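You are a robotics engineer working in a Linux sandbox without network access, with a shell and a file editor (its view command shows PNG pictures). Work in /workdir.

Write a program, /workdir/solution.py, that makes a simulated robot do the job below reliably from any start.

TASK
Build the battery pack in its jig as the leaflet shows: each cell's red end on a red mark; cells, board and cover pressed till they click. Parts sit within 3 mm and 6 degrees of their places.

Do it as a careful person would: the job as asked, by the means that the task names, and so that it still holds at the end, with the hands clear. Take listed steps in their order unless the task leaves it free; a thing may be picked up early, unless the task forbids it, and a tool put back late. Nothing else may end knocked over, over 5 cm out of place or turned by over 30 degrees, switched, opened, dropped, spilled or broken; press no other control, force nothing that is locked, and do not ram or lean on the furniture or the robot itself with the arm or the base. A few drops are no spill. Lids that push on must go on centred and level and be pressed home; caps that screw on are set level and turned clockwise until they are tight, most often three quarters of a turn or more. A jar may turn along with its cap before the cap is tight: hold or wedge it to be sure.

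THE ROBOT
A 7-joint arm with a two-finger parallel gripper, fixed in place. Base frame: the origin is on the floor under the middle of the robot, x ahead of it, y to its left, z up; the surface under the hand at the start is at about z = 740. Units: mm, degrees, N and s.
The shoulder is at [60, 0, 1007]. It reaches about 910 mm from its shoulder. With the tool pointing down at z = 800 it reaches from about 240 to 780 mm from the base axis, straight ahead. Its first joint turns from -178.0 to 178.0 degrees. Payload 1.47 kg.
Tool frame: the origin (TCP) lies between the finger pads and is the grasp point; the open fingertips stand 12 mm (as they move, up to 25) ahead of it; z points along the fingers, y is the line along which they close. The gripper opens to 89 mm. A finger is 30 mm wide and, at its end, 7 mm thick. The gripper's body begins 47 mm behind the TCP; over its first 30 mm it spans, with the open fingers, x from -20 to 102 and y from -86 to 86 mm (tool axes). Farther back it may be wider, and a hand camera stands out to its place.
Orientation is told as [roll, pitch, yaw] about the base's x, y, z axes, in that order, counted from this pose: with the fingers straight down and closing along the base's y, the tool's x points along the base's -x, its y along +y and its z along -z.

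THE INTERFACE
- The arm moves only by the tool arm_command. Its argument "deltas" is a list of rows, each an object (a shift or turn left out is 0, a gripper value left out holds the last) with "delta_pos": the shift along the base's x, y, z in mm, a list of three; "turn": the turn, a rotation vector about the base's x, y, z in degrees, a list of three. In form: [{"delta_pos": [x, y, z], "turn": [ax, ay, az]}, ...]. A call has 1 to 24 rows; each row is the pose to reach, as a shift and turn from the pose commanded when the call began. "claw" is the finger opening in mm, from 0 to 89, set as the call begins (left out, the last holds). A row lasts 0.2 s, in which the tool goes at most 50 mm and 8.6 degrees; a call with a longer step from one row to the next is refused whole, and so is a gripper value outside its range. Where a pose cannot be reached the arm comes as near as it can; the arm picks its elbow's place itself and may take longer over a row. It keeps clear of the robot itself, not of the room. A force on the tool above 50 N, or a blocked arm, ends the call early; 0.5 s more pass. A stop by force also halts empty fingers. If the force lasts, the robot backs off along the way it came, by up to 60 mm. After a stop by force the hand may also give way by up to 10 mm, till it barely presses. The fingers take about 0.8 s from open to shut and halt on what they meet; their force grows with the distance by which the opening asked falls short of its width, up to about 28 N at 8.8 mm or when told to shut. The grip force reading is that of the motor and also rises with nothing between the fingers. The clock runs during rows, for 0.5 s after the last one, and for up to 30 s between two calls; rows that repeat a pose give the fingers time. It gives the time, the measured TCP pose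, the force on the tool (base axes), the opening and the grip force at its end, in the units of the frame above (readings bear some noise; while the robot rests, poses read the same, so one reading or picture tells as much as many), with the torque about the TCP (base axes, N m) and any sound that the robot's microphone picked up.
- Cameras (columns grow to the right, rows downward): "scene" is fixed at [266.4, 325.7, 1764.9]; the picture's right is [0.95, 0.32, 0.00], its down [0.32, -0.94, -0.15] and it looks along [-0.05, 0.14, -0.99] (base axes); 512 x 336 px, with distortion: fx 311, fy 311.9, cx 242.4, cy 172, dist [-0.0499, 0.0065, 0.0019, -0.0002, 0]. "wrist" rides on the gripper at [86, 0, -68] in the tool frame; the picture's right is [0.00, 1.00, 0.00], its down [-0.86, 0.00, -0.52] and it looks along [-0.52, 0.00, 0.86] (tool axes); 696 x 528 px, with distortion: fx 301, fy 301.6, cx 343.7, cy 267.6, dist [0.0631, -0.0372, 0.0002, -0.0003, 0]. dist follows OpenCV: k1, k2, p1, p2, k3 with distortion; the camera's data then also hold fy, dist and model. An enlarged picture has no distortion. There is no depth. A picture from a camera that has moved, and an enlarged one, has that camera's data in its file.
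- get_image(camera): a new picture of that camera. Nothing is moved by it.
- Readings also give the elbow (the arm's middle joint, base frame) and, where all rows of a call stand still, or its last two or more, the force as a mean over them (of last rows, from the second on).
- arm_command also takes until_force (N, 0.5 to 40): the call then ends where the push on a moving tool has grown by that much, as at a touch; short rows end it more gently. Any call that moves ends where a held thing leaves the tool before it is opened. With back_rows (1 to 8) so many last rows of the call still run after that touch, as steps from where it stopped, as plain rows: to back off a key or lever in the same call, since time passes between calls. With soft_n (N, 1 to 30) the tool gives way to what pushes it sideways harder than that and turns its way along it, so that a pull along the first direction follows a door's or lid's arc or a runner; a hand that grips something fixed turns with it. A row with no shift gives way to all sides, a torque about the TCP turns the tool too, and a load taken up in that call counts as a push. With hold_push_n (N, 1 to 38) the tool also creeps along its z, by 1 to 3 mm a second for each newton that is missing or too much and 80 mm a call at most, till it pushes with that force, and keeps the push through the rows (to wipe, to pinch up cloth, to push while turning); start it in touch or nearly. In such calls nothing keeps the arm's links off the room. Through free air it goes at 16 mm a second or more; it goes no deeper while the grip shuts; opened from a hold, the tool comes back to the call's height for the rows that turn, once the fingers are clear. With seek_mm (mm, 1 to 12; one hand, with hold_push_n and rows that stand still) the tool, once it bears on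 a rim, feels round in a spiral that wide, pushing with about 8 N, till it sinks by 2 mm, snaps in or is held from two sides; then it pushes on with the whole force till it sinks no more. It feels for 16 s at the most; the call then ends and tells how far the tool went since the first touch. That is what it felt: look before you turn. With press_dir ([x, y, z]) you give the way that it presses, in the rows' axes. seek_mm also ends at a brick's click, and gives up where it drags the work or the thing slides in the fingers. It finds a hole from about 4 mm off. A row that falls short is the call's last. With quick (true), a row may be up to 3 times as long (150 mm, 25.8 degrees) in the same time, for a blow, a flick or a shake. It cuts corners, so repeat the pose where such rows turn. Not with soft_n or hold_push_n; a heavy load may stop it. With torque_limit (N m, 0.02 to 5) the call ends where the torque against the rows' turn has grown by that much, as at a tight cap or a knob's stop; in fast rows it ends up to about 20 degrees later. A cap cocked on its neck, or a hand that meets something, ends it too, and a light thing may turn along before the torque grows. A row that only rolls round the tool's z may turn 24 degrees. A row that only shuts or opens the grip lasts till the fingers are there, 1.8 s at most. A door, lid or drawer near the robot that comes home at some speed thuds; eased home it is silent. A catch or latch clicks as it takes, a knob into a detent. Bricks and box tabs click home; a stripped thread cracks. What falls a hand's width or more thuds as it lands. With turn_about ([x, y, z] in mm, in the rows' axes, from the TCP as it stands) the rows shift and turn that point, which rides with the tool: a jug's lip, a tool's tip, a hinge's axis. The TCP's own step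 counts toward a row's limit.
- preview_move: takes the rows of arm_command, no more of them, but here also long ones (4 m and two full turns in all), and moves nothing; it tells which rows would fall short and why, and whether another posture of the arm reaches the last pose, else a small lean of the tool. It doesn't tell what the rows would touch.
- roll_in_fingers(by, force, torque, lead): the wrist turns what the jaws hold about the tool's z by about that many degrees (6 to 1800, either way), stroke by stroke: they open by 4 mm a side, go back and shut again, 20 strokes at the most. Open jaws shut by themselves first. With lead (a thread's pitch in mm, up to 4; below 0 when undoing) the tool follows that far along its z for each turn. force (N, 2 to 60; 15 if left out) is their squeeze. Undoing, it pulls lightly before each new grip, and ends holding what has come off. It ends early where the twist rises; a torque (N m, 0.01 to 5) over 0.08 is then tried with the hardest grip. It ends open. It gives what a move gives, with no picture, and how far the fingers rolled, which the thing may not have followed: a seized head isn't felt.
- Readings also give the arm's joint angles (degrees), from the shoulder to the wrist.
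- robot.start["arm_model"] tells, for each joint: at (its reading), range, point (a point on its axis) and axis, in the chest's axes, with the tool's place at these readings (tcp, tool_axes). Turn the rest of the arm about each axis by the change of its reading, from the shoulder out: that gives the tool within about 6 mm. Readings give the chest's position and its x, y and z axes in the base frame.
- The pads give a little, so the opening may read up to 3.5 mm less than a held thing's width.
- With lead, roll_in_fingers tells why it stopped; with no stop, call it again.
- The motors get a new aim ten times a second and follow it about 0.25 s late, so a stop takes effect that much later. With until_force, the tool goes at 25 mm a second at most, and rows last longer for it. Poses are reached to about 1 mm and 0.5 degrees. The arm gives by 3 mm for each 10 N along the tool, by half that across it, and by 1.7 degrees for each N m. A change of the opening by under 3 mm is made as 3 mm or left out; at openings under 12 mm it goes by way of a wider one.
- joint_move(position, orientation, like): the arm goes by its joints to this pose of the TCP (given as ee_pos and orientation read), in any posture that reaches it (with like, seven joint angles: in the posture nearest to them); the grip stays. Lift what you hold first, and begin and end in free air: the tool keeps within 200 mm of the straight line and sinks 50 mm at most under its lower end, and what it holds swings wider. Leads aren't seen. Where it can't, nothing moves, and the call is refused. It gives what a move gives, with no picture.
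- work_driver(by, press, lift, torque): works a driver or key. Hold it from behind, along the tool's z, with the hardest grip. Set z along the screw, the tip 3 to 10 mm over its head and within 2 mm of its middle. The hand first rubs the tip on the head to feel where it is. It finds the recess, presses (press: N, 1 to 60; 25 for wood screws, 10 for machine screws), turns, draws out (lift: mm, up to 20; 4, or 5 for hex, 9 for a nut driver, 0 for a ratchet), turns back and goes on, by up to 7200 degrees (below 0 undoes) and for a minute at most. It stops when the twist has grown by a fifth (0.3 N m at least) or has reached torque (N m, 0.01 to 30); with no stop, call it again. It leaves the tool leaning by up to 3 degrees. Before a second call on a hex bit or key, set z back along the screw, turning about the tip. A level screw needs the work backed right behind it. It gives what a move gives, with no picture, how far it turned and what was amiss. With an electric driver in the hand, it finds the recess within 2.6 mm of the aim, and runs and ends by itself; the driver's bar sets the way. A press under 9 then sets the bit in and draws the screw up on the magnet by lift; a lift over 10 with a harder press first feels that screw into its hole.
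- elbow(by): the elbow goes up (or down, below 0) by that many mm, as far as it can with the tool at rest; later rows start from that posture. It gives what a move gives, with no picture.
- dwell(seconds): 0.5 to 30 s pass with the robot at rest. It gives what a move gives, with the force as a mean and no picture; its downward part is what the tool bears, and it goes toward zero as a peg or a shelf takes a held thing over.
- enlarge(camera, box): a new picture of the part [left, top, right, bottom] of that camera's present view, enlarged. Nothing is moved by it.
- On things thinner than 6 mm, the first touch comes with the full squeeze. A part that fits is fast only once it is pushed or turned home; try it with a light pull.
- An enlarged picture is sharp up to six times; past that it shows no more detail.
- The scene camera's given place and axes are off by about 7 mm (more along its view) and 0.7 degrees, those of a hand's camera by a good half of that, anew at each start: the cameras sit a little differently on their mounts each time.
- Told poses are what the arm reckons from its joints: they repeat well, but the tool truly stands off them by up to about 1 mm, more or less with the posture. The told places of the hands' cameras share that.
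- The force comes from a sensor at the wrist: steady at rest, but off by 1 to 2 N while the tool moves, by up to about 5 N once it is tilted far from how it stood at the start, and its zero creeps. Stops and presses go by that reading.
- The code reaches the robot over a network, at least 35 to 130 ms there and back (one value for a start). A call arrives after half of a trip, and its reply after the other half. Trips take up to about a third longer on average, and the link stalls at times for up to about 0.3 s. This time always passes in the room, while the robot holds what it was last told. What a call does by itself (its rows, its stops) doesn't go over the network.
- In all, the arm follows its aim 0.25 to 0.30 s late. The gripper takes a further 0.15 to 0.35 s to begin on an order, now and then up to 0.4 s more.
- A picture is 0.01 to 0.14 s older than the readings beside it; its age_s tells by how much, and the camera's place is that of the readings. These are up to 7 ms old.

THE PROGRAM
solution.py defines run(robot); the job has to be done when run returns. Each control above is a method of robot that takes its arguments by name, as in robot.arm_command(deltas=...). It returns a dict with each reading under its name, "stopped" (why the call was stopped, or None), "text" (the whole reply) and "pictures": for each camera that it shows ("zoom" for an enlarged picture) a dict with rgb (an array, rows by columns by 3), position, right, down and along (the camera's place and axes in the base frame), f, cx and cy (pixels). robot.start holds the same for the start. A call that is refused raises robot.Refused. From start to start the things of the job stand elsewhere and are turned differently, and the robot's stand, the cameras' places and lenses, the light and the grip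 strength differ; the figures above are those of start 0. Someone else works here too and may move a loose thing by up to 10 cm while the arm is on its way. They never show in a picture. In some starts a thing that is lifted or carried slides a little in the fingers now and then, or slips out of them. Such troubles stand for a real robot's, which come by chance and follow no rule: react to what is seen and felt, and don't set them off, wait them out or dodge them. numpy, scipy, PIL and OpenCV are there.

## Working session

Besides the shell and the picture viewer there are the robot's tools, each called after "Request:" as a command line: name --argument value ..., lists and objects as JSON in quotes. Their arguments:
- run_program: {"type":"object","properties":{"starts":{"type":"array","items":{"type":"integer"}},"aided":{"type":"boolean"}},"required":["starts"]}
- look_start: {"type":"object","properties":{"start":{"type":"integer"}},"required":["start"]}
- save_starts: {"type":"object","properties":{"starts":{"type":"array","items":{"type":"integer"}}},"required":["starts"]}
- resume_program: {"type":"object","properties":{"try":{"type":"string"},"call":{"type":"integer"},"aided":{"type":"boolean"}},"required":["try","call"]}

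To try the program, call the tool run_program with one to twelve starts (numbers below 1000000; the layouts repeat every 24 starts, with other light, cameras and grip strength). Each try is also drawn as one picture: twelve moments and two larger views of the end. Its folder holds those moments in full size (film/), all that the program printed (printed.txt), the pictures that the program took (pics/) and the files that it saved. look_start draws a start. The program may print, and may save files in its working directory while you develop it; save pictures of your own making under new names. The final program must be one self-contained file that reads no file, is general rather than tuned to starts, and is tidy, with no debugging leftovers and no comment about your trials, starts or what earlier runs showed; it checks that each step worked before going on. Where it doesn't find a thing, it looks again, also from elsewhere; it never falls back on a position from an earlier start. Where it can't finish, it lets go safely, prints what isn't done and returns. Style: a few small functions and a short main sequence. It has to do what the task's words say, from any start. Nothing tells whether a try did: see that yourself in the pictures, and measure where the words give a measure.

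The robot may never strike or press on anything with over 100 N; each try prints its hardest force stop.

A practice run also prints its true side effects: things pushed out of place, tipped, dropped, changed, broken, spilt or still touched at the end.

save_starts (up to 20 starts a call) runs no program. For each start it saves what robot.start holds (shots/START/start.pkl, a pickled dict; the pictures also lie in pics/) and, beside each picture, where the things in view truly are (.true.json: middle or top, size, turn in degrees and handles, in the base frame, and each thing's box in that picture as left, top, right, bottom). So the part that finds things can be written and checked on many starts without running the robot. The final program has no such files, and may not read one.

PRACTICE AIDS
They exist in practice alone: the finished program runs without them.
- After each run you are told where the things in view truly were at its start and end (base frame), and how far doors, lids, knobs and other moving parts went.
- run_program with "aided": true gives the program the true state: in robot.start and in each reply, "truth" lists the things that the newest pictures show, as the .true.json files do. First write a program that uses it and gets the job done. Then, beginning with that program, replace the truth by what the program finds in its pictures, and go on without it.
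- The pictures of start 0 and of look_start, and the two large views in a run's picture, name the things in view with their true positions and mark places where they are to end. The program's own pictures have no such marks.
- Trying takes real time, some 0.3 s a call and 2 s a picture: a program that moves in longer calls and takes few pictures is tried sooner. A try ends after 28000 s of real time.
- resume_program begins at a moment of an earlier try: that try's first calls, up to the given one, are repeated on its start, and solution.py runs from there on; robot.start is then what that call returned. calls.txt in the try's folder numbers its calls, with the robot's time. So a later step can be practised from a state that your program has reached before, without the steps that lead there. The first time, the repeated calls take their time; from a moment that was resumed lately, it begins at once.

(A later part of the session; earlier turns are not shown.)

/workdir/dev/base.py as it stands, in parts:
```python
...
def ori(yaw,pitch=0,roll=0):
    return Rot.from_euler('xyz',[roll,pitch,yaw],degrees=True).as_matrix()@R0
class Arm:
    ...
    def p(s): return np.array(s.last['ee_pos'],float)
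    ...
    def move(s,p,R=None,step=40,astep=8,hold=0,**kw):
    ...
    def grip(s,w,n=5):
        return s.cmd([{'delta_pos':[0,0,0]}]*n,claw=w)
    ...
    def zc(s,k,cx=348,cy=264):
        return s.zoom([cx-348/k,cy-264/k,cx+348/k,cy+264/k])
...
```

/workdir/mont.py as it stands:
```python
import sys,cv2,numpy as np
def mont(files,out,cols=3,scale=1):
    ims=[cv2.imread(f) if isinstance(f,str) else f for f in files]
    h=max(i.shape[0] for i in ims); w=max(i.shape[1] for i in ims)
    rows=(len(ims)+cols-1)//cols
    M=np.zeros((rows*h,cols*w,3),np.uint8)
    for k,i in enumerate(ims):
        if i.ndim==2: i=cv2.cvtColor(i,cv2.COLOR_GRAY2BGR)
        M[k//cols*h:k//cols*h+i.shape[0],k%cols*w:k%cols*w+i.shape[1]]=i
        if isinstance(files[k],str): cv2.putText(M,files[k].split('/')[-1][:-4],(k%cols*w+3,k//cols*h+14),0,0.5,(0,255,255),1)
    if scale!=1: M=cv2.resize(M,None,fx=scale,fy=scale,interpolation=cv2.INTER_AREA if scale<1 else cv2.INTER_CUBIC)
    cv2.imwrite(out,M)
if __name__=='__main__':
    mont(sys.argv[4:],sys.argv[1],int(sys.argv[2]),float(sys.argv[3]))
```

View /workdir/pics/a.png

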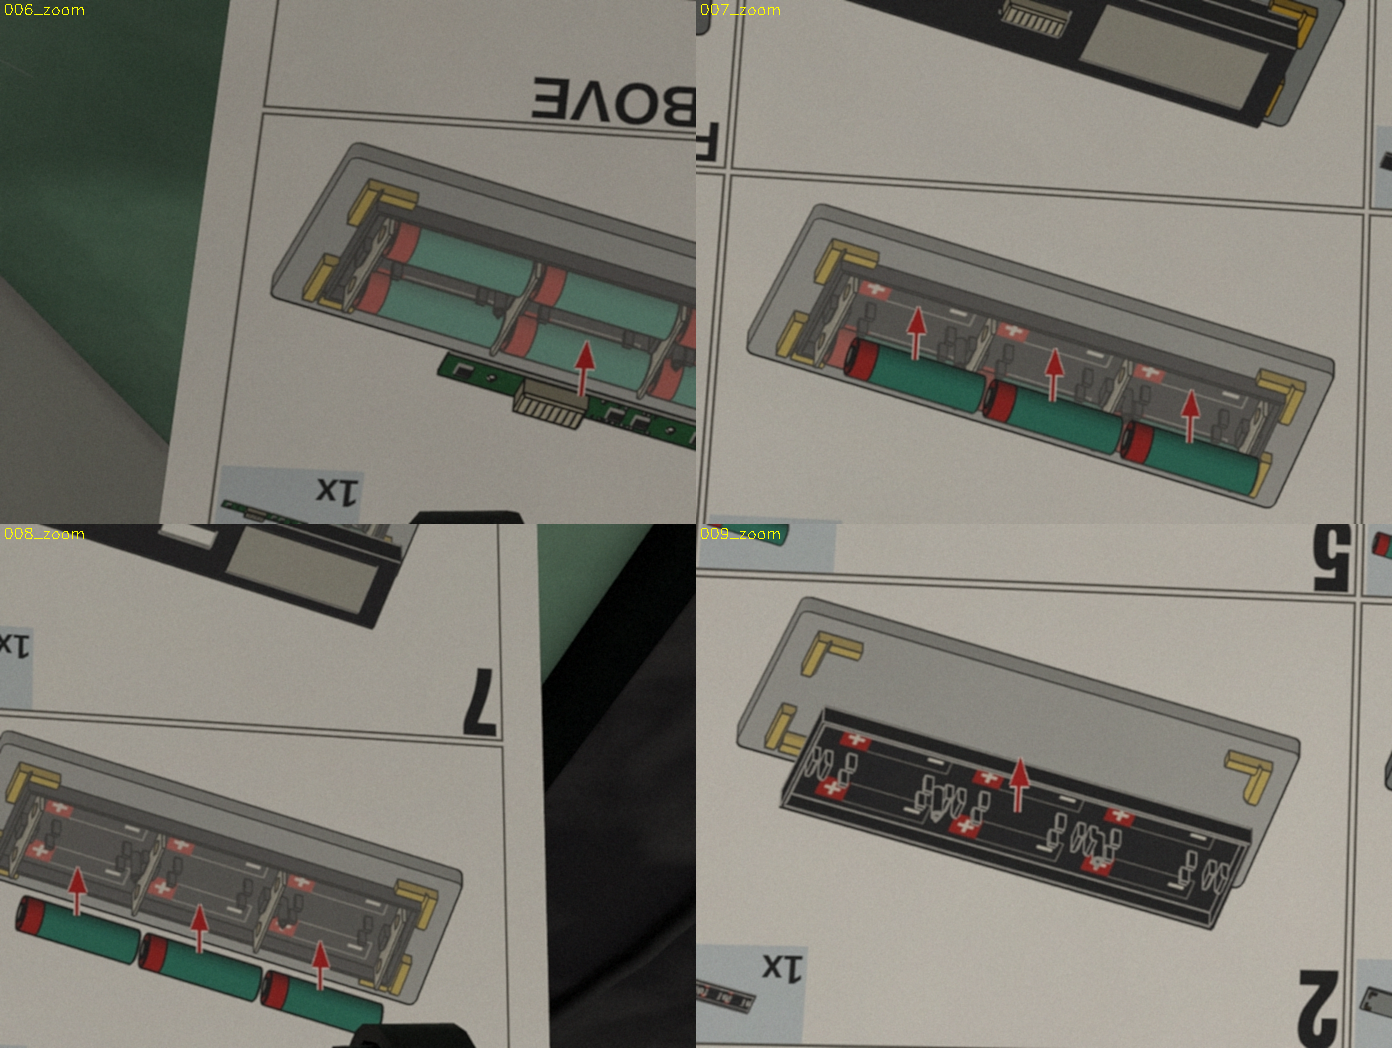

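View /workdir/pics/b.png

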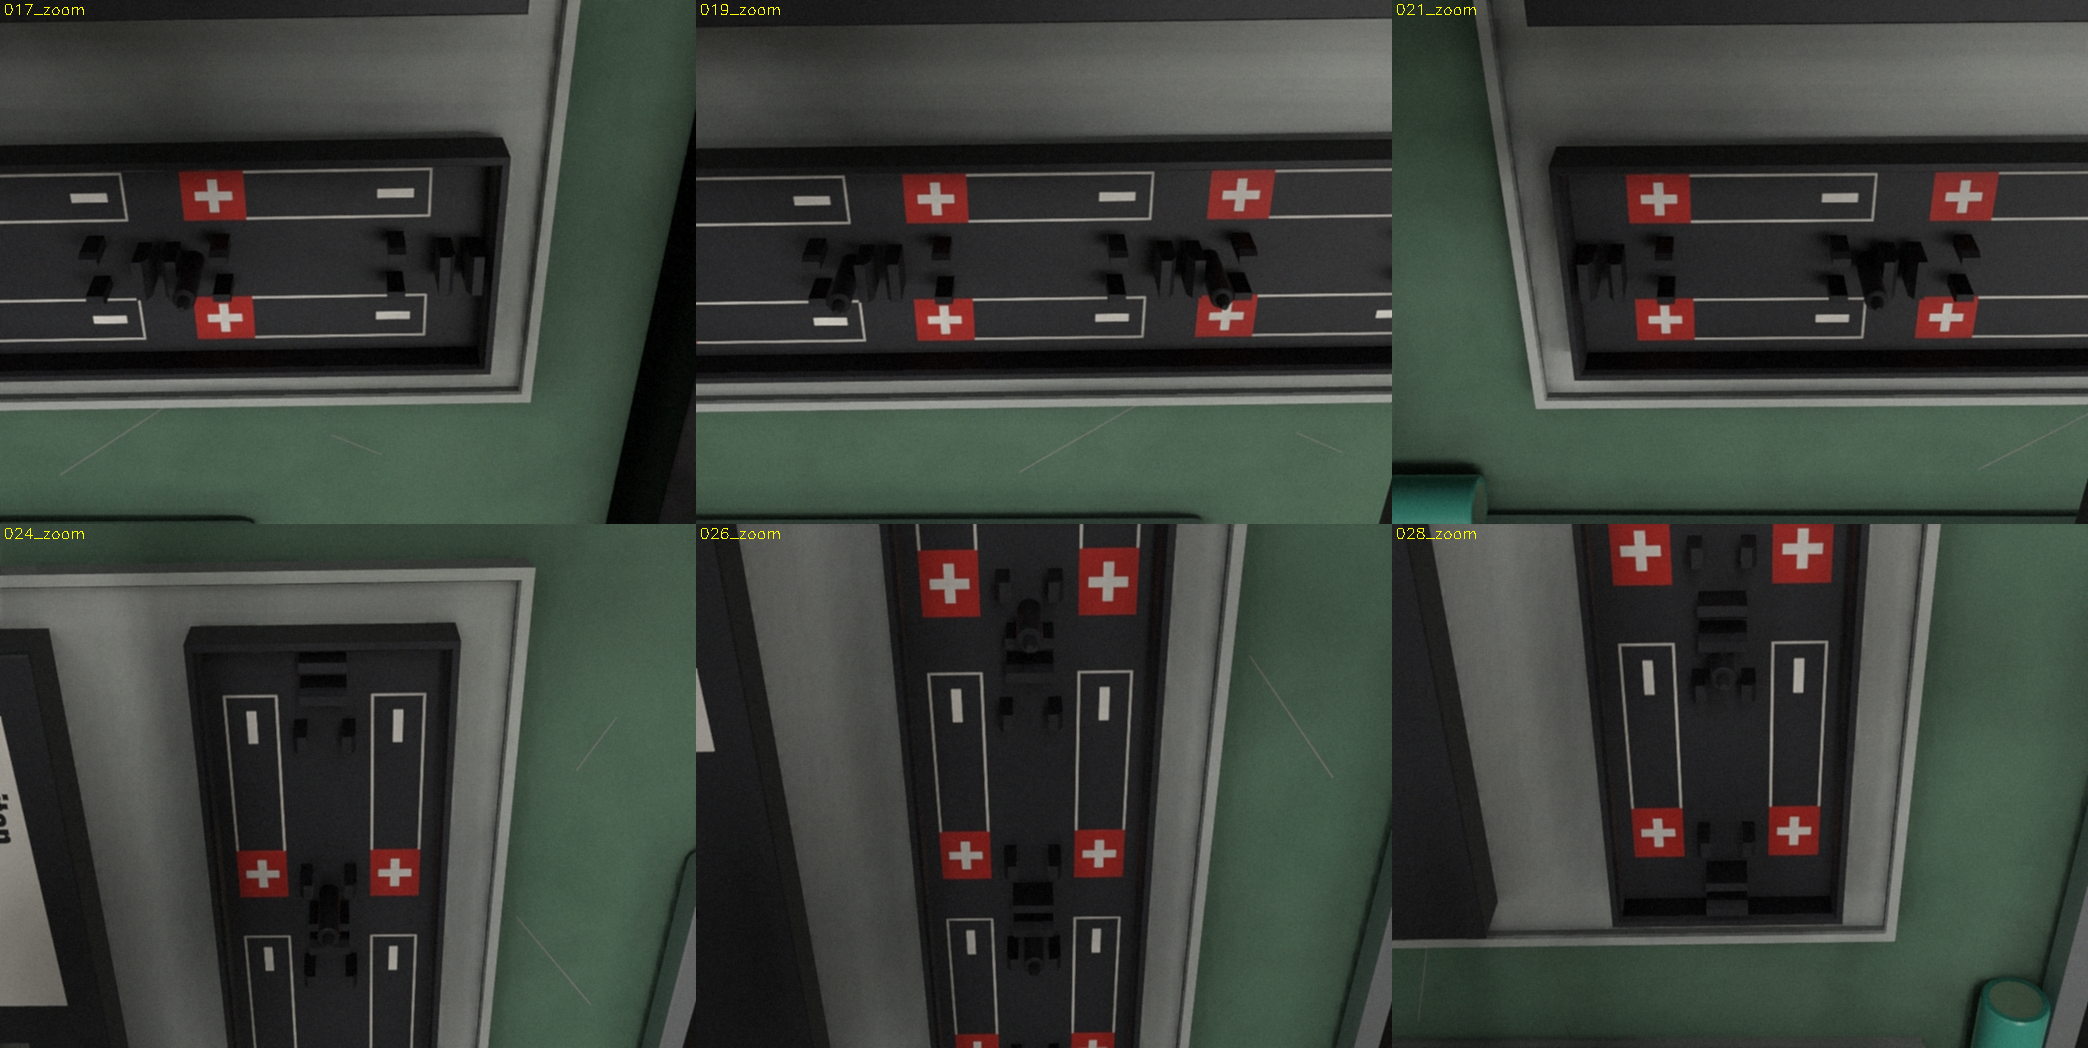

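View /workdir/pics/c.png

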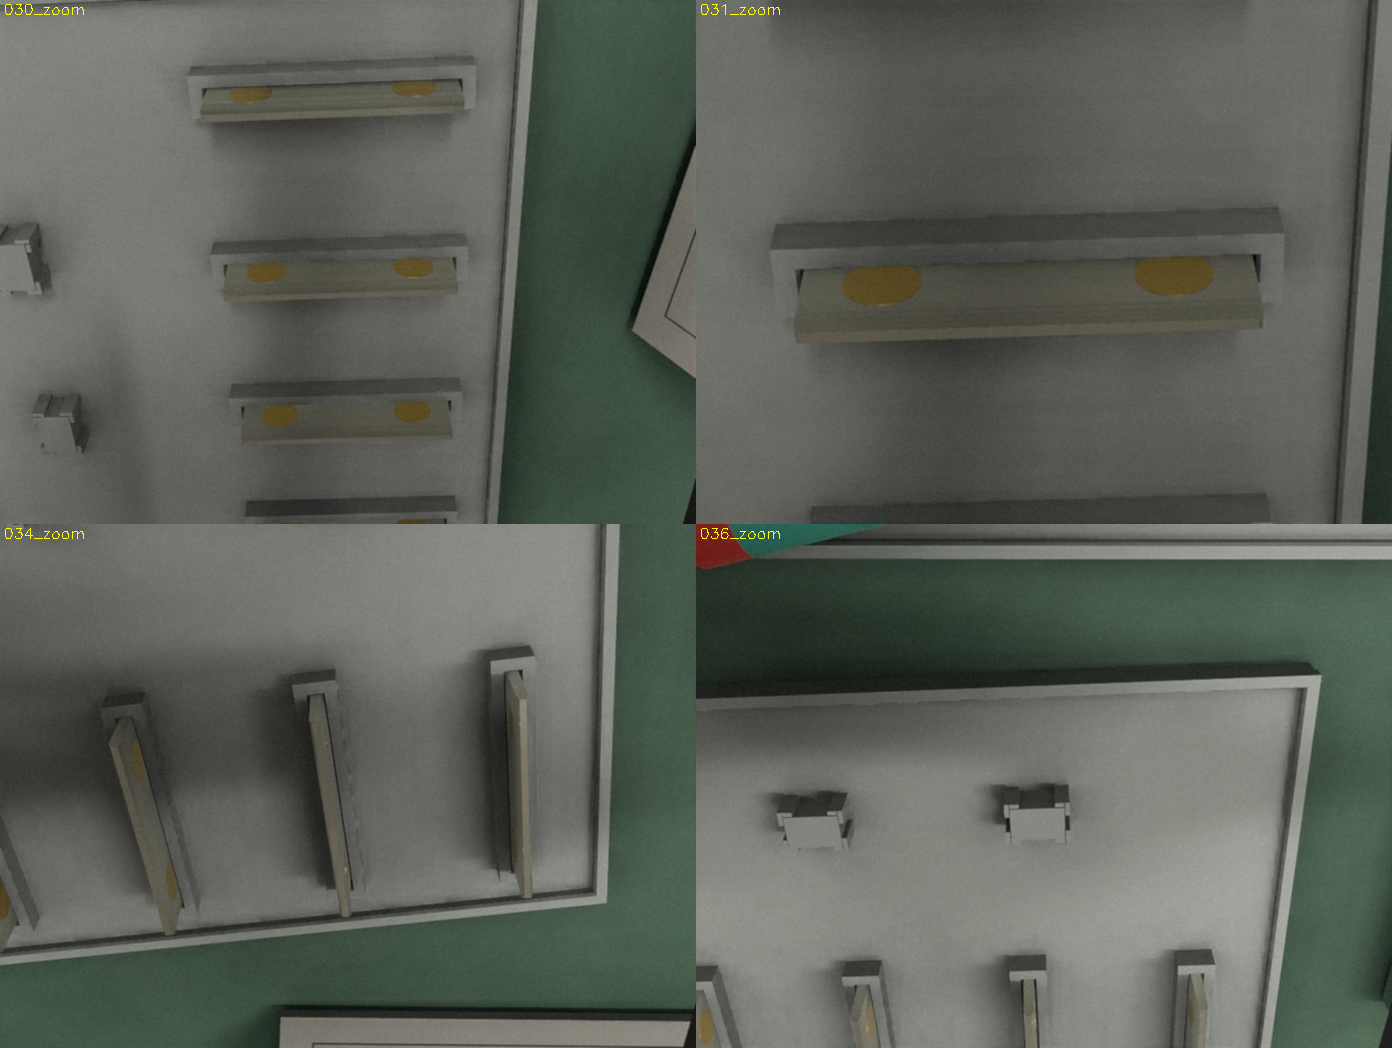

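View /workdir/pics/d.png

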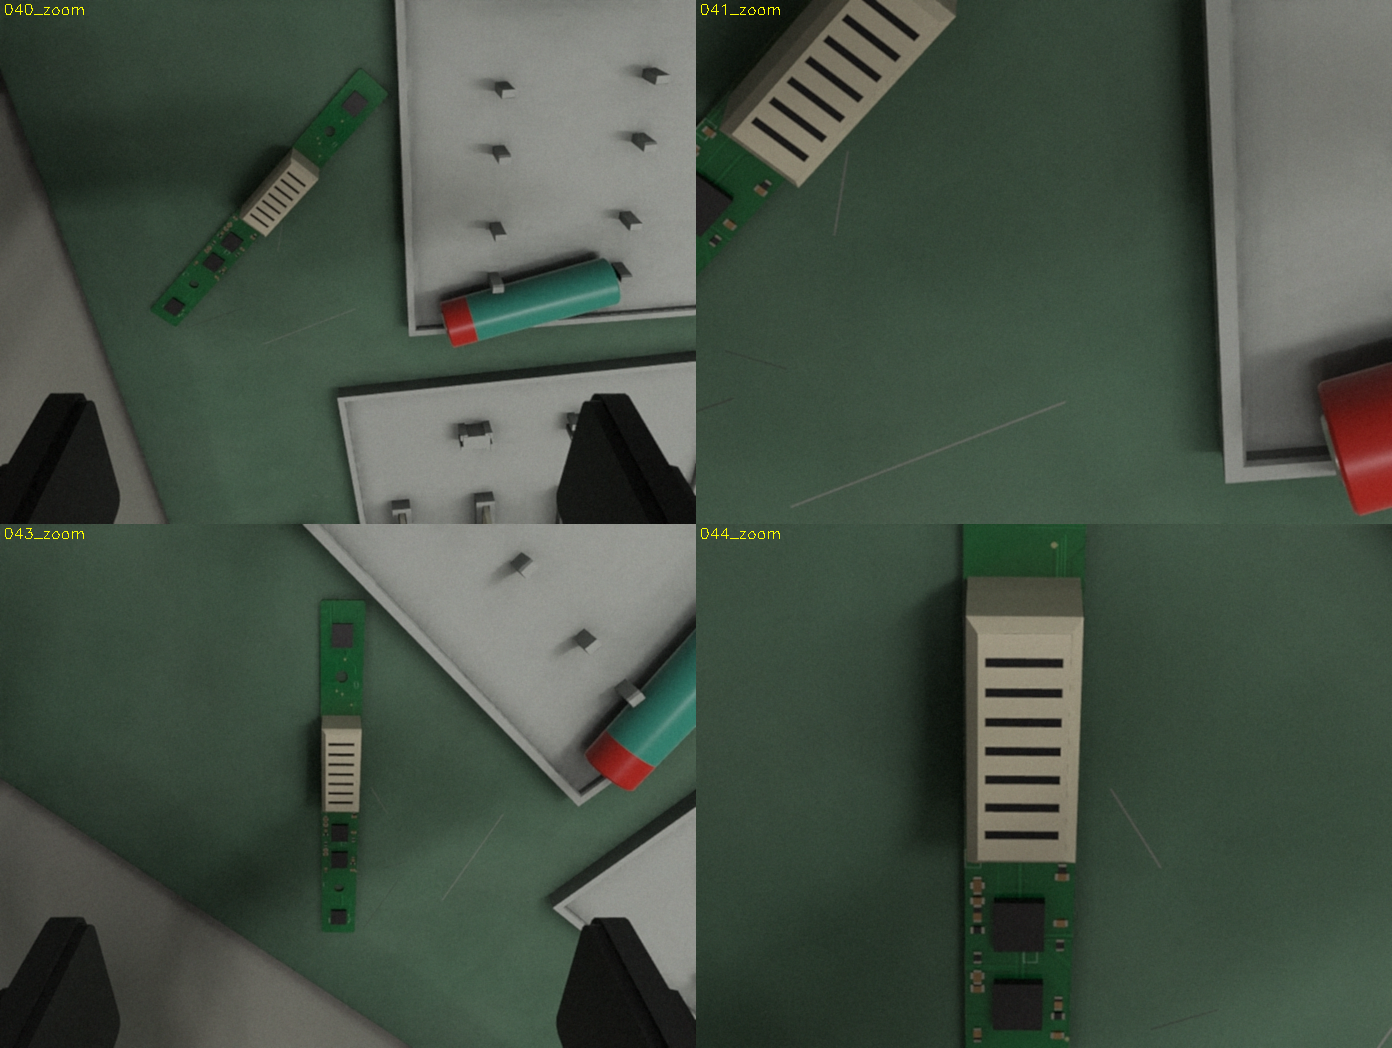

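View /workdir/pics/e.png

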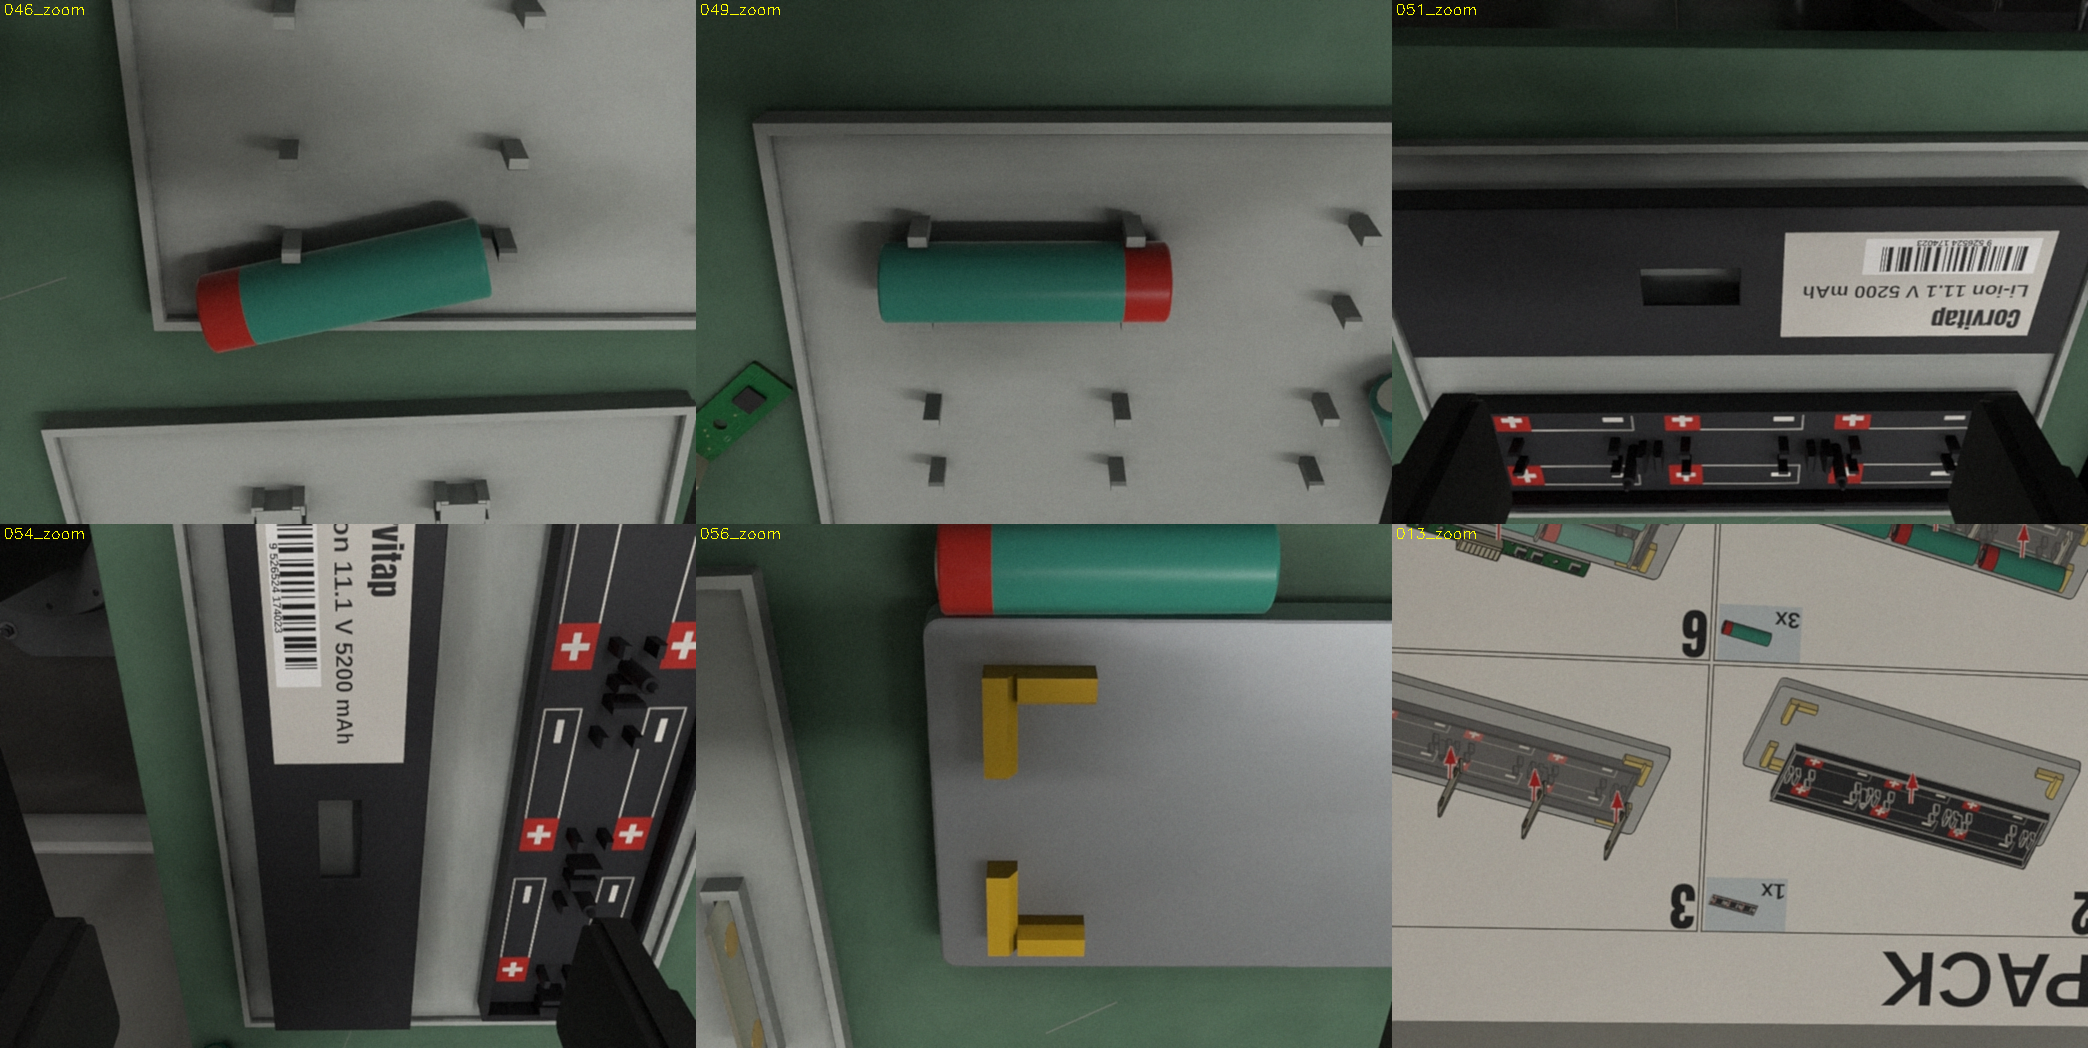

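```bash
cd /workdir; cat > dev/truths.py <<'EOF'
import json
def truth(i):
    d={}
    for c in ('scene','wrist'):
        for t in json.load(open(f'/workdir/shots/{i}/pics/000_{c}.true.json'))['things']:
            if 'size' in t: d.setdefault((t['name'],tuple(t['centre'])),t)
    return [t for k,t in sorted(d.items())]
EOF
python3 - <<'EOF'
import sys; sys.path.insert(0,'dev')
from truths import truth
import pickle
ab={'battery cover':'cov','battery jig':'jig','battery shell':'sh','cell tray':'ct','contact plate':'pl','lithium cell':'c','protection board':'B','shell tray':'st','plate tray':'pt','battery leaflet':'leaf'}
for i in range(28):
    s=pickle.load(open(f'shots/{i}/start.pkl','rb'))
    o=[];seen=0
    for t in truth(i):
        n=ab.get(t['name'],t['name'])
        if n in('cov','st','ct'): continue
        if n=='pl':
            seen+=1
            if seen>1: continue
        c=[int(v) for v in t['centre']]
        e=''
        if n in('c','B'): e=' z%d-%d'%tuple(t['foot_top_z'])+(' t%d'%t['tilt'] if n=='B' else '')
        o.append(f"{n}({c[0]},{c[1]},{t['yaw']:.0f}{e})")
    print(i,'q1,q7',s['joint angles'][0],s['joint angles'][6],' '.join(o))
EOF
```

```text
0 q1,q7 100.6 -79.1 jig(110,595,0) sh(30,459,1) pl(293,648,2) c(206,539,1 z740-758) c(208,322,20 z740-758) c(247,439,117 z744-762) c(355,378,180 z744-762) c(368,502,14 z741-765) c(474,676,-91 z740-758) B(468,459,-136 z740-753 t0)
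1 q1,q7 72.9 -140.4 jig(568,107,-99) sh(430,107,-88) pl(588,-219,-90) c(270,-31,90 z740-758) c(310,-321,69 z740-758) c(380,-205,-90 z744-762) c(380,-105,90 z744-762) c(388,-336,-136 z740-758) c(432,-105,-90 z744-762) B(699,-316,4 z740-753 t0)
2 q1,q7 96.2 -83.5 jig(160,545,0) sh(82,424,-7) pl(352,609,2) c(270,628,-3 z740-758) c(300,392,-180 z744-762) c(386,419,-160 z744-762) c(401,341,-180 z744-762) c(421,265,-179 z740-758) c(521,350,-163 z740-758) B(519,445,-148 z740-753 t0)
3 q1,q7 94.6 -85.6 jig(5,625,159) sh(-15,474,0) pl(251,660,-4) c(128,470,-96 z740-758) c(205,430,180 z744-762) c(305,430,0 z744-762) c(305,482,180 z744-762) c(425,435,-127 z737-762) c(428,376,-120 z740-758) B(435,608,101 z740-753 t0)
4 q1,q7 78.5 -100.9 jig(46,586,-14) sh(35,424,0) pl(363,644,-22) c(173,358,97 z739-759) c(255,432,0 z744-762) c(282,306,-176 z744-762) c(318,367,92 z744-762) c(475,389,177 z740-758) c(478,316,151 z740-758) B(370,518,-47 z747-760 t0)
5 q1,q7 89.6 -90.2 jig(10,595,0) sh(-71,483,1) pl(219,669,1) c(84,692,162 z740-758) c(107,324,4 z740-758) c(155,391,-64 z744-762) c(255,378,180 z744-762) c(255,430,0 z744-762) c(374,471,88 z740-758) B(337,568,-162 z747-760 t0)
6 q1,q7 55.8 -138.1 jig(3,598,167) sh(-30,436,1) pl(299,636,-2) c(209,364,-103 z744-762) c(278,265,-6 z740-758) c(306,433,-126 z744-762) c(425,289,-178 z740-758) c(431,361,9 z740-758) c(433,434,-48 z740-758) B(188,497,0 z740-753 t0)
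7 q1,q7 -77.6 140.4 jig(465,518,149) sh(325,432,-48) pl(622,396,-28) c(294,229,130 z740-758) c(444,76,124 z740-758) c(517,194,-45 z740-766) c(576,40,-155 z740-758) c(587,130,-135 z740-758) c(649,109,142 z740-758) B(662,265,153 z747-760 t0)
8 q1,q7 99.3 -79.8 jig(110,545,0) sh(43,408,2) pl(292,604,0) label printer(-188,705,0) c(166,644,-106 z740-758) c(355,328,180 z744-762) c(365,425,83 z744-762) c(442,311,-132 z737-761) c(491,469,-62 z740-758) c(495,566,127 z740-758) B(454,704,20 z740-753 t0)
9 q1,q7 103.5 -76.2 jig(10,595,0) sh(-81,473,-1) pl(199,644,5) c(71,492,-87 z740-758) c(80,383,-84 z740-758) c(155,430,-180 z744-762) c(249,450,-115 z744-762) c(255,378,-180 z744-762) c(372,393,84 z740-758) B(390,583,83 z740-753 t0)
10 q1,q7 -84.5 94.9 jig(556,-129,-78) sh(359,-66,-89) pl(550,-467,-91) c(318,-408,-178 z744-762) c(318,-286,-51 z744-762) c(320,-481,-172 z740-758) c(386,-395,91 z744-762) c(397,-526,171 z740-758) c(484,-540,112 z740-758) B(636,-441,-85 z740-753 t0)
11 q1,q7 93.2 -136.0 jig(495,-60,-90) sh(372,29,-92) pl(546,-255,-83) c(233,-417,126 z738-760) c(330,-305,-90 z744-762) c(332,-130,13 z740-758) c(335,-429,-123 z740-758) c(382,-205,-90 z744-762) c(602,-144,-36 z740-758) B(472,-361,77 z746-769 t15)
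12 q1,q7 87.4 -92.2 jig(60,595,0) sh(-27,473,4) pl(243,653,5) c(136,399,90 z740-758) c(205,430,180 z744-762) c(305,430,0 z744-762) c(305,482,180 z744-762) c(424,389,111 z740-758) c(454,699,12 z740-758) B(403,522,63 z740-753 t0)
13 q1,q7 -35.1 142.8 jig(495,-10,-90) sh(378,73,-85) pl(554,-318,-90) c(250,-347,107 z740-758) c(312,-269,112 z744-762) c(334,-147,92 z744-762) c(389,-245,92 z744-762) c(472,-393,112 z740-758) c(528,-392,-111 z740-758) pt(522,-255,-90) B(357,-365,-175 z740-753 t0)
14 q1,q7 -49.8 129.6 jig(545,40,-90) sh(424,115,-90) pl(597,-293,-91) c(328,-205,90 z744-762) c(328,-105,-90 z744-762) c(342,-315,-118 z740-758) c(401,-30,15 z740-758) c(429,-300,19 z740-758) c(432,-205,90 z744-762) pt(566,-230,-91) B(530,-306,99 z742-767 t5)
15 q1,q7 61.9 -117.7 jig(110,595,0) sh(49,482,-3) pl(285,644,7) c(68,313,3 z740-758) c(346,425,72 z744-762) c(380,313,169 z740-758) c(466,495,-176 z740-758) c(475,411,-40 z740-758) c(491,642,115 z740-758) B(402,566,-169 z747-760 t0)
16 q1,q7 65.4 -112.4 jig(113,601,-165) sh(30,442,1) pl(292,604,0) c(168,408,87 z737-761) c(255,432,0 z744-762) c(355,364,74 z744-762) c(355,432,180 z744-762) c(465,339,-22 z740-758) c(486,425,66 z740-758) B(415,509,-22 z743-768 t11)
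17 q1,q7 86.3 -93.1 jig(60,595,0) sh(16,460,-3) pl(241,642,0) c(159,686,-125 z740-758) c(229,446,-58 z744-762) c(232,361,0 z744-762) c(332,361,-180 z744-762) c(408,391,-92 z737-762) c(442,518,66 z740-758) B(451,649,85 z740-753 t0)
18 q1,q7 -27.3 151.6 jig(495,40,-90) leaf(767,12,-77) sh(374,121,-89) pl(557,-281,-94) c(275,-328,160 z740-758) c(334,-193,-17 z744-762) c(371,-308,73 z740-758) c(396,-96,-90 z744-762) c(646,-359,-15 z740-758) pt(530,-216,-94) B(493,-347,-1 z740-753 t0)
19 q1,q7 -32.7 139.8 jig(502,-38,-94) sh(374,-35,-90) pl(554,-418,-90) c(218,-201,-90 z740-758) c(278,-255,-90 z744-762) c(316,-473,152 z740-758) c(324,-187,179 z740-758) c(330,-255,90 z744-762) c(484,-232,179 z740-758) pt(522,-355,-90) B(451,-391,-55 z747-760 t0)
20 q1,q7 53.6 -126.3 jig(60,545,0) sh(-16,404,-2) pl(267,668,-11) c(11,650,-58 z740-758) c(131,677,137 z740-758) c(196,267,-176 z740-758) c(213,380,179 z744-762) c(384,310,-102 z740-758) c(459,619,-101 z740-758) B(421,408,-36 z740-753 t0)
21 q1,q7 97.4 -82.1 jig(37,612,-7) sh(-15,474,0) pl(236,669,3) c(-69,330,-5 z740-758) c(254,447,48 z744-762) c(394,336,-60 z740-758) c(404,432,-33 z738-761) c(416,682,96 z740-758) c(423,492,-172 z740-758) B(417,614,7 z740-763 t4)
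22 q1,q7 -64.1 115.8 jig(508,-62,92) sh(377,27,-88) pl(565,-239,-88) c(280,-206,-87 z744-762) c(306,-301,-14 z744-762) c(356,-417,20 z740-758) c(384,-388,-180 z737-762) c(384,-200,-87 z744-762) c(593,-148,-92 z740-758) pt(535,-303,-88) B(493,-305,-88 z752-765 t0)
23 q1,q7 80.9 -98.1 jig(346,477,-44) sh(254,417,-45) pl(563,362,-45) c(278,236,-152 z740-758) c(344,185,-45 z744-762) c(381,222,135 z744-762) c(451,151,-45 z744-762) c(621,126,53 z740-758) c(751,320,4 z740-758) B(493,386,-142 z740-753 t0)
24 q1,q7 59.4 -120.5 jig(110,595,0) sh(30,459,1) pl(293,648,2) c(206,539,1 z740-758) c(208,322,20 z740-758) c(247,439,117 z744-762) c(355,378,180 z744-762) c(368,502,14 z741-765) c(474,676,-91 z740-758) B(468,459,-136 z740-753 t0)
25 q1,q7 -99.0 130.3 jig(568,107,-99) sh(430,107,-88) pl(588,-219,-90) c(270,-31,90 z740-758) c(310,-321,69 z740-758) c(380,-205,-90 z744-762) c(380,-105,90 z744-762) c(388,-336,-136 z740-758) c(432,-105,-90 z744-762) pt(557,-156,-90) B(699,-316,4 z740-753 t0)
26 q1,q7 99.4 -80.0 jig(160,545,0) sh(82,424,-7) pl(352,609,2) c(270,628,-3 z740-758) c(300,392,-180 z744-762) c(386,419,-160 z744-762) c(401,341,-180 z744-762) c(421,265,-179 z740-758) c(521,350,-163 z740-758) B(519,445,-148 z740-753 t0)
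27 q1,q7 100.2 -79.3 jig(5,625,159) sh(-15,474,0) pl(251,660,-4) c(128,470,-96 z740-758) c(205,430,180 z744-762) c(305,430,0 z744-762) c(305,482,180 z744-762) c(425,435,-127 z737-762) c(428,376,-120 z740-758) B(435,608,101 z740-753 t0)
```

```bash
cd /workdir; cat dev/base.py > solution.py; cat >> solution.py <<'EOF'
def proj(p,P):
    d=np.array(P)-p['position']; z=d@p['along']
    return np.array([p['f']*(d@p['right'])/z+p['cx'],p['f']*(d@p['down'])/z+p['cy']])
def run(robot):
    a=Arm(robot)
    log=[]
    def shot(tag,k,c=(348,264)):
        z=a.zc(k,*c); log.append((tag,{k:v for k,v in a.last.items() if k not in('pictures','text')},z))
    # rolls over the shell
    for h in (900,840):
        for yaw in (45,0,-45,-90,-135,-180,-225):
            a.move([30,459,h],ori(yaw),hold=2) if yaw!=45 else (a.move([30,459,h],ori(-90)),a.move([30,459,h],ori(45),hold=2))
            shot('roll',1.5 if h==900 else 1.2)
    a.move([30,459,900],ori(-90))
    for yaw,pitch,roll in ((-90,20,0),(-90,-20,0),(0,25,0),(0,-20,0),(0,0,25),(0,0,-25)):
        R=ori(yaw,pitch,roll); cam=np.array([30,459,750])-260*(R@np.array([-0.517,0,0.856]))
        a.move(cam-R@np.array([86,0,-68.]),R,hold=2); shot('tilt',1.8)
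    # fingers over the jig
    a.move([110,595,850],ori(0))
    a.move([80,595,800],ori(0))
    for w in (89,70,57,40,30,25,20,13,6,0):
        a.grip(w); 
        a.move([80,595,784-(w/89)**2*12],ori(0))
        shot('finger',2.5,(348,350))
        a.move([80,595,755],ori(0),until_force=4,step=2)
        print('touch',w,a.last['ee_pos'],a.last['force'],a.last['gripper_width'],a.last['text'])
        r=robot.dwell(seconds=0.5); a.last=r; print('  dwell',r['ee_pos'],r['force'])
        a.move([80,595,800],ori(0))
    pickle.dump(log,open('log.pkl','wb'))
EOF
```

```text
(no output)
```

Request:
run_program --starts '[0]'

```text
start 0: the program ran to its end; ended at 129 s after 105 calls; force stops 0; side effects: none; picture: runs/006_start0/film.png
truly, at the start (base frame, mm): battery jig middle [110.0, 595.0, 749.0], turned 0.0 degrees; battery shell middle [30.0, 459.0, 756.0], turned 1.0 degrees; contact plate middle [293.0, 648.0, 753.0], turned 2.0 degrees; protection board middle [468.0, 459.0, 746.0], turned -136.0 degrees; battery cover middle [32.0, 371.0, 751.0], turned 1.0 degrees; lithium cell middle [206.0, 539.0, 749.0], turned 1.0 degrees; lithium cell middle [355.0, 378.0, 753.0], turned 180.0 degrees; lithium cell middle [208.0, 322.0, 749.0], turned 20.0 degrees; lithium cell middle [368.0, 502.0, 753.0], turned 14.0 degrees; lithium cell middle [247.0, 439.0, 753.0], turned 117.0 degrees; lithium cell middle [474.0, 676.0, 749.0], turned -91.0 degrees; shell tray middle [31.0, 415.0, 743.0], turned 1.0 degrees; cell tray middle [305.0, 430.0, 747.0], turned 0.0 degrees
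truly, at the end (base frame, mm): battery jig middle [110.0, 595.0, 749.0], turned 0.0 degrees; battery shell middle [30.0, 459.0, 756.0], turned 1.0 degrees; protection board middle [468.0, 459.0, 746.0], turned -136.0 degrees; battery cover middle [32.0, 371.0, 751.0], turned 1.0 degrees; lithium cell middle [206.0, 539.0, 749.0], turned 1.0 degrees; lithium cell middle [355.0, 378.0, 753.0], turned 180.0 degrees; lithium cell middle [208.0, 322.0, 749.0], turned 20.0 degrees; lithium cell middle [368.0, 502.0, 753.0], turned 14.0 degrees; lithium cell middle [247.0, 439.0, 753.0], turned 117.0 degrees; lithium cell middle [474.0, 676.0, 749.0], turned -91.0 degrees; shell tray middle [31.0, 415.0, 743.0], turned 1.0 degrees; battery leaflet middle [157.0, 839.0, 873.0], turned -6.0 degrees; cell tray middle [305.0, 430.0, 747.0], turned 0.0 degrees; plate tray middle [358.0, 619.0, 746.0], turned 2.0 degrees; label printer middle [-188.0, 755.0, 802.0], turned 0.0 degrees; laptop service cover middle [-350.0, 537.0, 761.0], turned -4.0 degrees
.5, 0.2, 0.4]
moment: [-0.03, 0.07, 0.0]
gripper_width: 5.9
grip_force: 0.1
joint angles: [65.3, 41.4, 27.4, 95.5, -23.8, 49.2, -77.1]
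elbow: [134.0, 217.9, 1196.0]
joints allow a turn about the tool's z of: [280.0, -110.0]
chest position: [-0.1, -0.2, 1007.0]
chest axes: [[1.0, 0.0, 0.0], [0.0, 1.0, 0.0], [0.0, 0.0, 1.0]]
stopped in row 6: the force on the tool changed by as much as was asked; the commanded pose now lies on the row's line, as far along as the tool got
  dwell [80.1, 595.4, 777.2] [0.5, 0.1, 0.1]
    {'t': 122.5, 'ee_pos': [80.5, 593.7, 799.3], 'orientation': [0.2, 0.1, 0.3], 'force': [0.5, 0.1, -0.2], 'moment': [-0.03, 0.09, 0.0], 'gripper_width': 5.9, 'grip_force': 0.1, 'stopped': None} []
    {'t': 124.5, 'ee_pos': [80.7, 594.2, 799.8], 'orientation': [0.2, 0.1, 0.3], 'force': [0.4, 0.1, -0.2], 'moment': [-0.02, 0.06, 0.0], 'gripper_width': 0.0, 'grip_force': 22.2, 'stopped': None} ['mean force:[0.46, 0.22, -0.15]']
    {'t': 125.3, 'ee_pos': [79.2, 596.1, 784.8], 'orientation': [-0.2, -0.1, -0.2], 'force': [0.4, 0.4, -0.1], 'moment': [-0.06, 0.06, 0.0], 'gripper_width': 0.0, 'grip_force': 22.4, 'stopped': None} []
    {'t': 127.1, 'ee_pos': [79.7, 595.5, 776.7], 'orientation': [-0.2, 0.0, -0.2], 'force': [0.5, -0.2, 0.3], 'moment': [0.02, 0.08, 0.0], 'gripper_width': 0.0, 'grip_force': 22.8, 'stopped': "stopped in row 6: the force on the tool changed by as much as was asked; the commanded pose now lies on the row's line, as far along as the tool got"} ["stopped in row 6:the force on the tool changed by as much as was asked; the commanded pose now lies on the row's line, as far along as the tool got"]
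touch 0 [79.7, 595.5, 776.7] [0.5, -0.2, 0.3] 0.0 t: 127.1
ee_pos: [79.7, 595.5, 776.7]
orientation: [-0.2, 0.0, -0.2]
force: [0.5, -0.2, 0.3]
moment: [0.02, 0.08, 0.0]
gripper_width: 0.0
grip_force: 22.8
joint angles: [65.2, 41.5, 27.6, 95.5, -24.0, 49.1, -76.9]
elbow: [134.0, 218.1, 1195.1]
joints allow a turn about the tool's z of: [280.0, -110.0]
chest position: [-0.1, -0.2, 1007.0]
chest axes: [[1.0, 0.0, 0.0], [0.0, 1.0, 0.0], [0.0, 0.0, 1.0]]
stopped in row 6: the force on the tool changed by as much as was asked; the commanded pose now lies on the row's line, as far along as the tool got
  dwell [79.7, 595.7, 776.7] [0.4, -0.2, 0.3]
    {'t': 129.0, 'ee_pos': [80.0, 593.4, 799.3], 'orientation': [0.3, 0.1, -0.2], 'force': [0.7, 0.1, -0.3], 'moment': [-0.03, 0.11, 0.01], 'gripper_width': 0.0, 'grip_force': 22.6, 'stopped': None} []
```

```bash
cd /workdir; grep -E "^touch|dwell" runs/006_start0/printed.txt; grep "'t'" runs/006_start0/printed.txt | head -32 | cut -c1-110; ls runs/006_start0; python3 - <<'EOF'
import pickle
from mont import mont
L=pickle.load(open('runs/006_start0/log.pkl','rb'))
mont([l[2]['rgb'][:,:,::-1] for l in L if l[0]=='finger'],'pics/a.png',4,0.6)
mont([l[2]['rgb'][:,:,::-1] for l in L if l[0]!='finger'],'pics/b.png',5,0.4)
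EOF
```

```text
touch 89 [80.3, 595.3, 764.2] [0.4, 0.3, 0.5] 88.8 t: 67.9
  dwell [80.2, 595.2, 764.2] [0.4, 0.2, 0.4]
touch 70 [79.7, 595.5, 771.0] [0.3, -0.2, 1.1] 69.9 t: 74.7
  dwell [79.9, 594.4, 771.1] [0.1, 0.3, 0.4]
touch 57 [79.3, 594.9, 774.0] [0.3, 0.5, 0.6] 57.0 t: 81.4
  dwell [79.3, 594.9, 774.0] [0.1, 0.2, 0.3]
touch 40 [79.8, 595.7, 776.4] [0.4, -0.7, 1.3] 40.0 t: 88.0
  dwell [80.1, 594.7, 776.4] [0.3, 0.1, 0.1]
touch 30 [80.1, 595.5, 777.2] [0.5, 0.4, 0.8] 30.0 t: 94.3
  dwell [80.1, 595.4, 777.2] [0.2, 0.3, 0.4]
touch 25 [79.4, 595.6, 777.5] [0.4, 0.0, 0.8] 24.8 t: 101.0
  dwell [79.4, 595.7, 777.5] [0.3, 0.3, 0.1]
touch 20 [80.2, 595.4, 777.4] [0.1, 0.2, 0.2] 20.0 t: 107.5
  dwell [80.2, 595.3, 777.4] [0.3, 0.1, 0.0]
touch 13 [79.5, 595.7, 777.6] [0.4, -0.2, 0.7] 12.9 t: 114.0
  dwell [79.5, 595.9, 777.6] [0.4, 0.1, 0.5]
touch 6 [80.1, 595.4, 777.2] [0.5, 0.2, 0.4] 5.9 t: 120.7
  dwell [80.1, 595.4, 777.2] [0.5, 0.1, 0.1]
touch 0 [79.7, 595.5, 776.7] [0.5, -0.2, 0.3] 0.0 t: 127.1
  dwell [79.7, 595.7, 776.7] [0.4, -0.2, 0.3]
    {'t': 3.0, 'ee_pos': [30.3, 459.7, 900.2], 'orientation': [-0.2, 0.2, -90.1], 'force': [0.1, 0.5, 0.1], 'm
    {'t': 7.4, 'ee_pos': [29.4, 458.0, 900.3], 'orientation': [0.4, -0.1, 45.1], 'force': [0.1, 0.3, 0.0], 'mo
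    {'t': 9.7, 'ee_pos': [30.0, 458.8, 899.6], 'orientation': [0.0, 0.0, 0.2], 'force': [0.2, 0.3, 0.0], 'mome
    {'t': 11.9, 'ee_pos': [29.9, 459.9, 900.2], 'orientation': [0.0, 0.0, -45.0], 'force': [0.2, 0.5, -0.1], '
    {'t': 14.2, 'ee_pos': [30.3, 459.0, 900.1], 'orientation': [0.0, 0.0, -90.1], 'force': [0.0, 0.2, 0.2], 'm
    {'t': 16.4, 'ee_pos': [30.5, 459.1, 900.1], 'orientation': [-0.1, 0.0, -135.1], 'force': [0.3, 0.2, -0.2],
    {'t': 18.7, 'ee_pos': [29.4, 458.5, 900.0], 'orientation': [-0.2, 0.0, 179.8], 'force': [0.3, 0.4, -0.1], 
    {'t': 20.9, 'ee_pos': [30.4, 458.8, 900.0], 'orientation': [0.0, -0.2, 135.4], 'force': [0.2, 0.4, -0.2], 
    {'t': 25.0, 'ee_pos': [29.6, 459.1, 839.5], 'orientation': [0.3, -0.1, -89.9], 'force': [0.1, 0.4, -0.1], 
    {'t': 29.4, 'ee_pos': [30.4, 459.0, 839.7], 'orientation': [0.0, 0.1, 44.7], 'force': [0.2, 0.3, -0.1], 'm
    {'t': 31.6, 'ee_pos': [30.0, 458.8, 840.1], 'orientation': [0.0, 0.2, 0.1], 'force': [-0.2, 0.2, 0.1], 'mo
    {'t': 33.9, 'ee_pos': [29.4, 459.3, 840.1], 'orientation': [-0.3, 0.0, -45.0], 'force': [0.4, 0.2, 0.1], '
    {'t': 36.2, 'ee_pos': [30.6, 459.1, 840.9], 'orientation': [0.0, -0.1, -90.3], 'force': [0.3, 0.4, -0.1], 
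    {'t': 38.4, 'ee_pos': [29.8, 458.8, 839.2], 'orientation': [0.1, 0.0, -134.7], 'force': [0.0, 0.5, 0.1], '
    {'t': 40.7, 'ee_pos': [30.3, 458.8, 839.7], 'orientation': [0.0, -0.1, 179.9], 'force': [0.2, 0.6, -0.2], 
    {'t': 43.0, 'ee_pos': [29.8, 459.1, 840.7], 'orientation': [0.1, -0.2, 135.0], 'force': [0.3, 0.4, -0.3], 
    {'t': 47.0, 'ee_pos': [30.0, 459.0, 900.2], 'orientation': [0.0, 0.3, -89.8], 'force': [0.0, 0.2, -0.1], '
    {'t': 48.6, 'ee_pos': [30.0, 451.8, 911.3], 'orientation': [-0.1, 20.0, -90.0], 'force': [0.5, 0.5, 0.0], 
    {'t': 50.9, 'ee_pos': [29.8, 557.1, 878.8], 'orientation': [0.0, -20.0, -90.0], 'force': [0.0, -0.2, 0.2],
    {'t': 54.5, 'ee_pos': [51.4, 459.2, 910.6], 'orientation': [0.2, 25.1, 0.0], 'force': [0.4, 0.2, 0.4], 'mo
    {'t': 56.9, 'ee_pos': [-68.3, 458.9, 878.1], 'orientation': [0.0, -19.8, -0.2], 'force': [0.4, 0.6, -0.1],
    {'t': 58.7, 'ee_pos': [-18.3, 393.2, 890.1], 'orientation': [24.8, -0.3, -0.3], 'force': [0.0, 0.6, -0.3],
    {'t': 61.2, 'ee_pos': [-18.1, 525.1, 890.5], 'orientation': [-25.0, 0.4, 0.0], 'force': [0.5, -0.2, 0.5], 
    {'t': 62.6, 'ee_pos': [108.4, 595.0, 850.6], 'orientation': [0.1, -0.1, 0.3], 'force': [0.6, 0.2, -0.2], '
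    {'t': 63.6, 'ee_pos': [81.2, 595.5, 799.8], 'orientation': [0.1, -0.1, -0.4], 'force': [0.7, 0.2, 0.0], 'm
    {'t': 65.2, 'ee_pos': [81.0, 595.1, 799.7], 'orientation': [0.1, 0.0, -0.4], 'force': [0.6, 0.1, 0.3], 'mo
    {'t': 66.0, 'ee_pos': [79.7, 594.3, 771.5], 'orientation': [0.1, 0.0, 0.2], 'force': [0.6, 0.1, 0.2], 'mom
    {'t': 67.9, 'ee_pos': [80.3, 595.3, 764.2], 'orientation': [0.1, 0.0, 0.1], 'force': [0.4, 0.3, 0.5], 'mom
    {'t': 69.9, 'ee_pos': [80.5, 595.0, 800.7], 'orientation': [-0.1, 0.0, -0.4], 'force': [0.3, 0.4, 0.0], 'm
    {'t': 72.1, 'ee_pos': [80.4, 594.9, 800.3], 'orientation': [-0.2, 0.0, -0.2], 'force': [0.4, 0.6, -0.1], '
    {'t': 72.9, 'ee_pos': [79.6, 595.0, 777.1], 'orientation': [-0.1, 0.0, -0.1], 'force': [0.6, 0.1, -0.3], '
    {'t': 74.7, 'ee_pos': [79.7, 595.5, 771.0], 'orientation': [-0.1, 0.0, -0.2], 'force': [0.3, -0.2, 1.1], '
calls.txt
film
film.png
log.pkl
pics
printed.txt
solution.py
```

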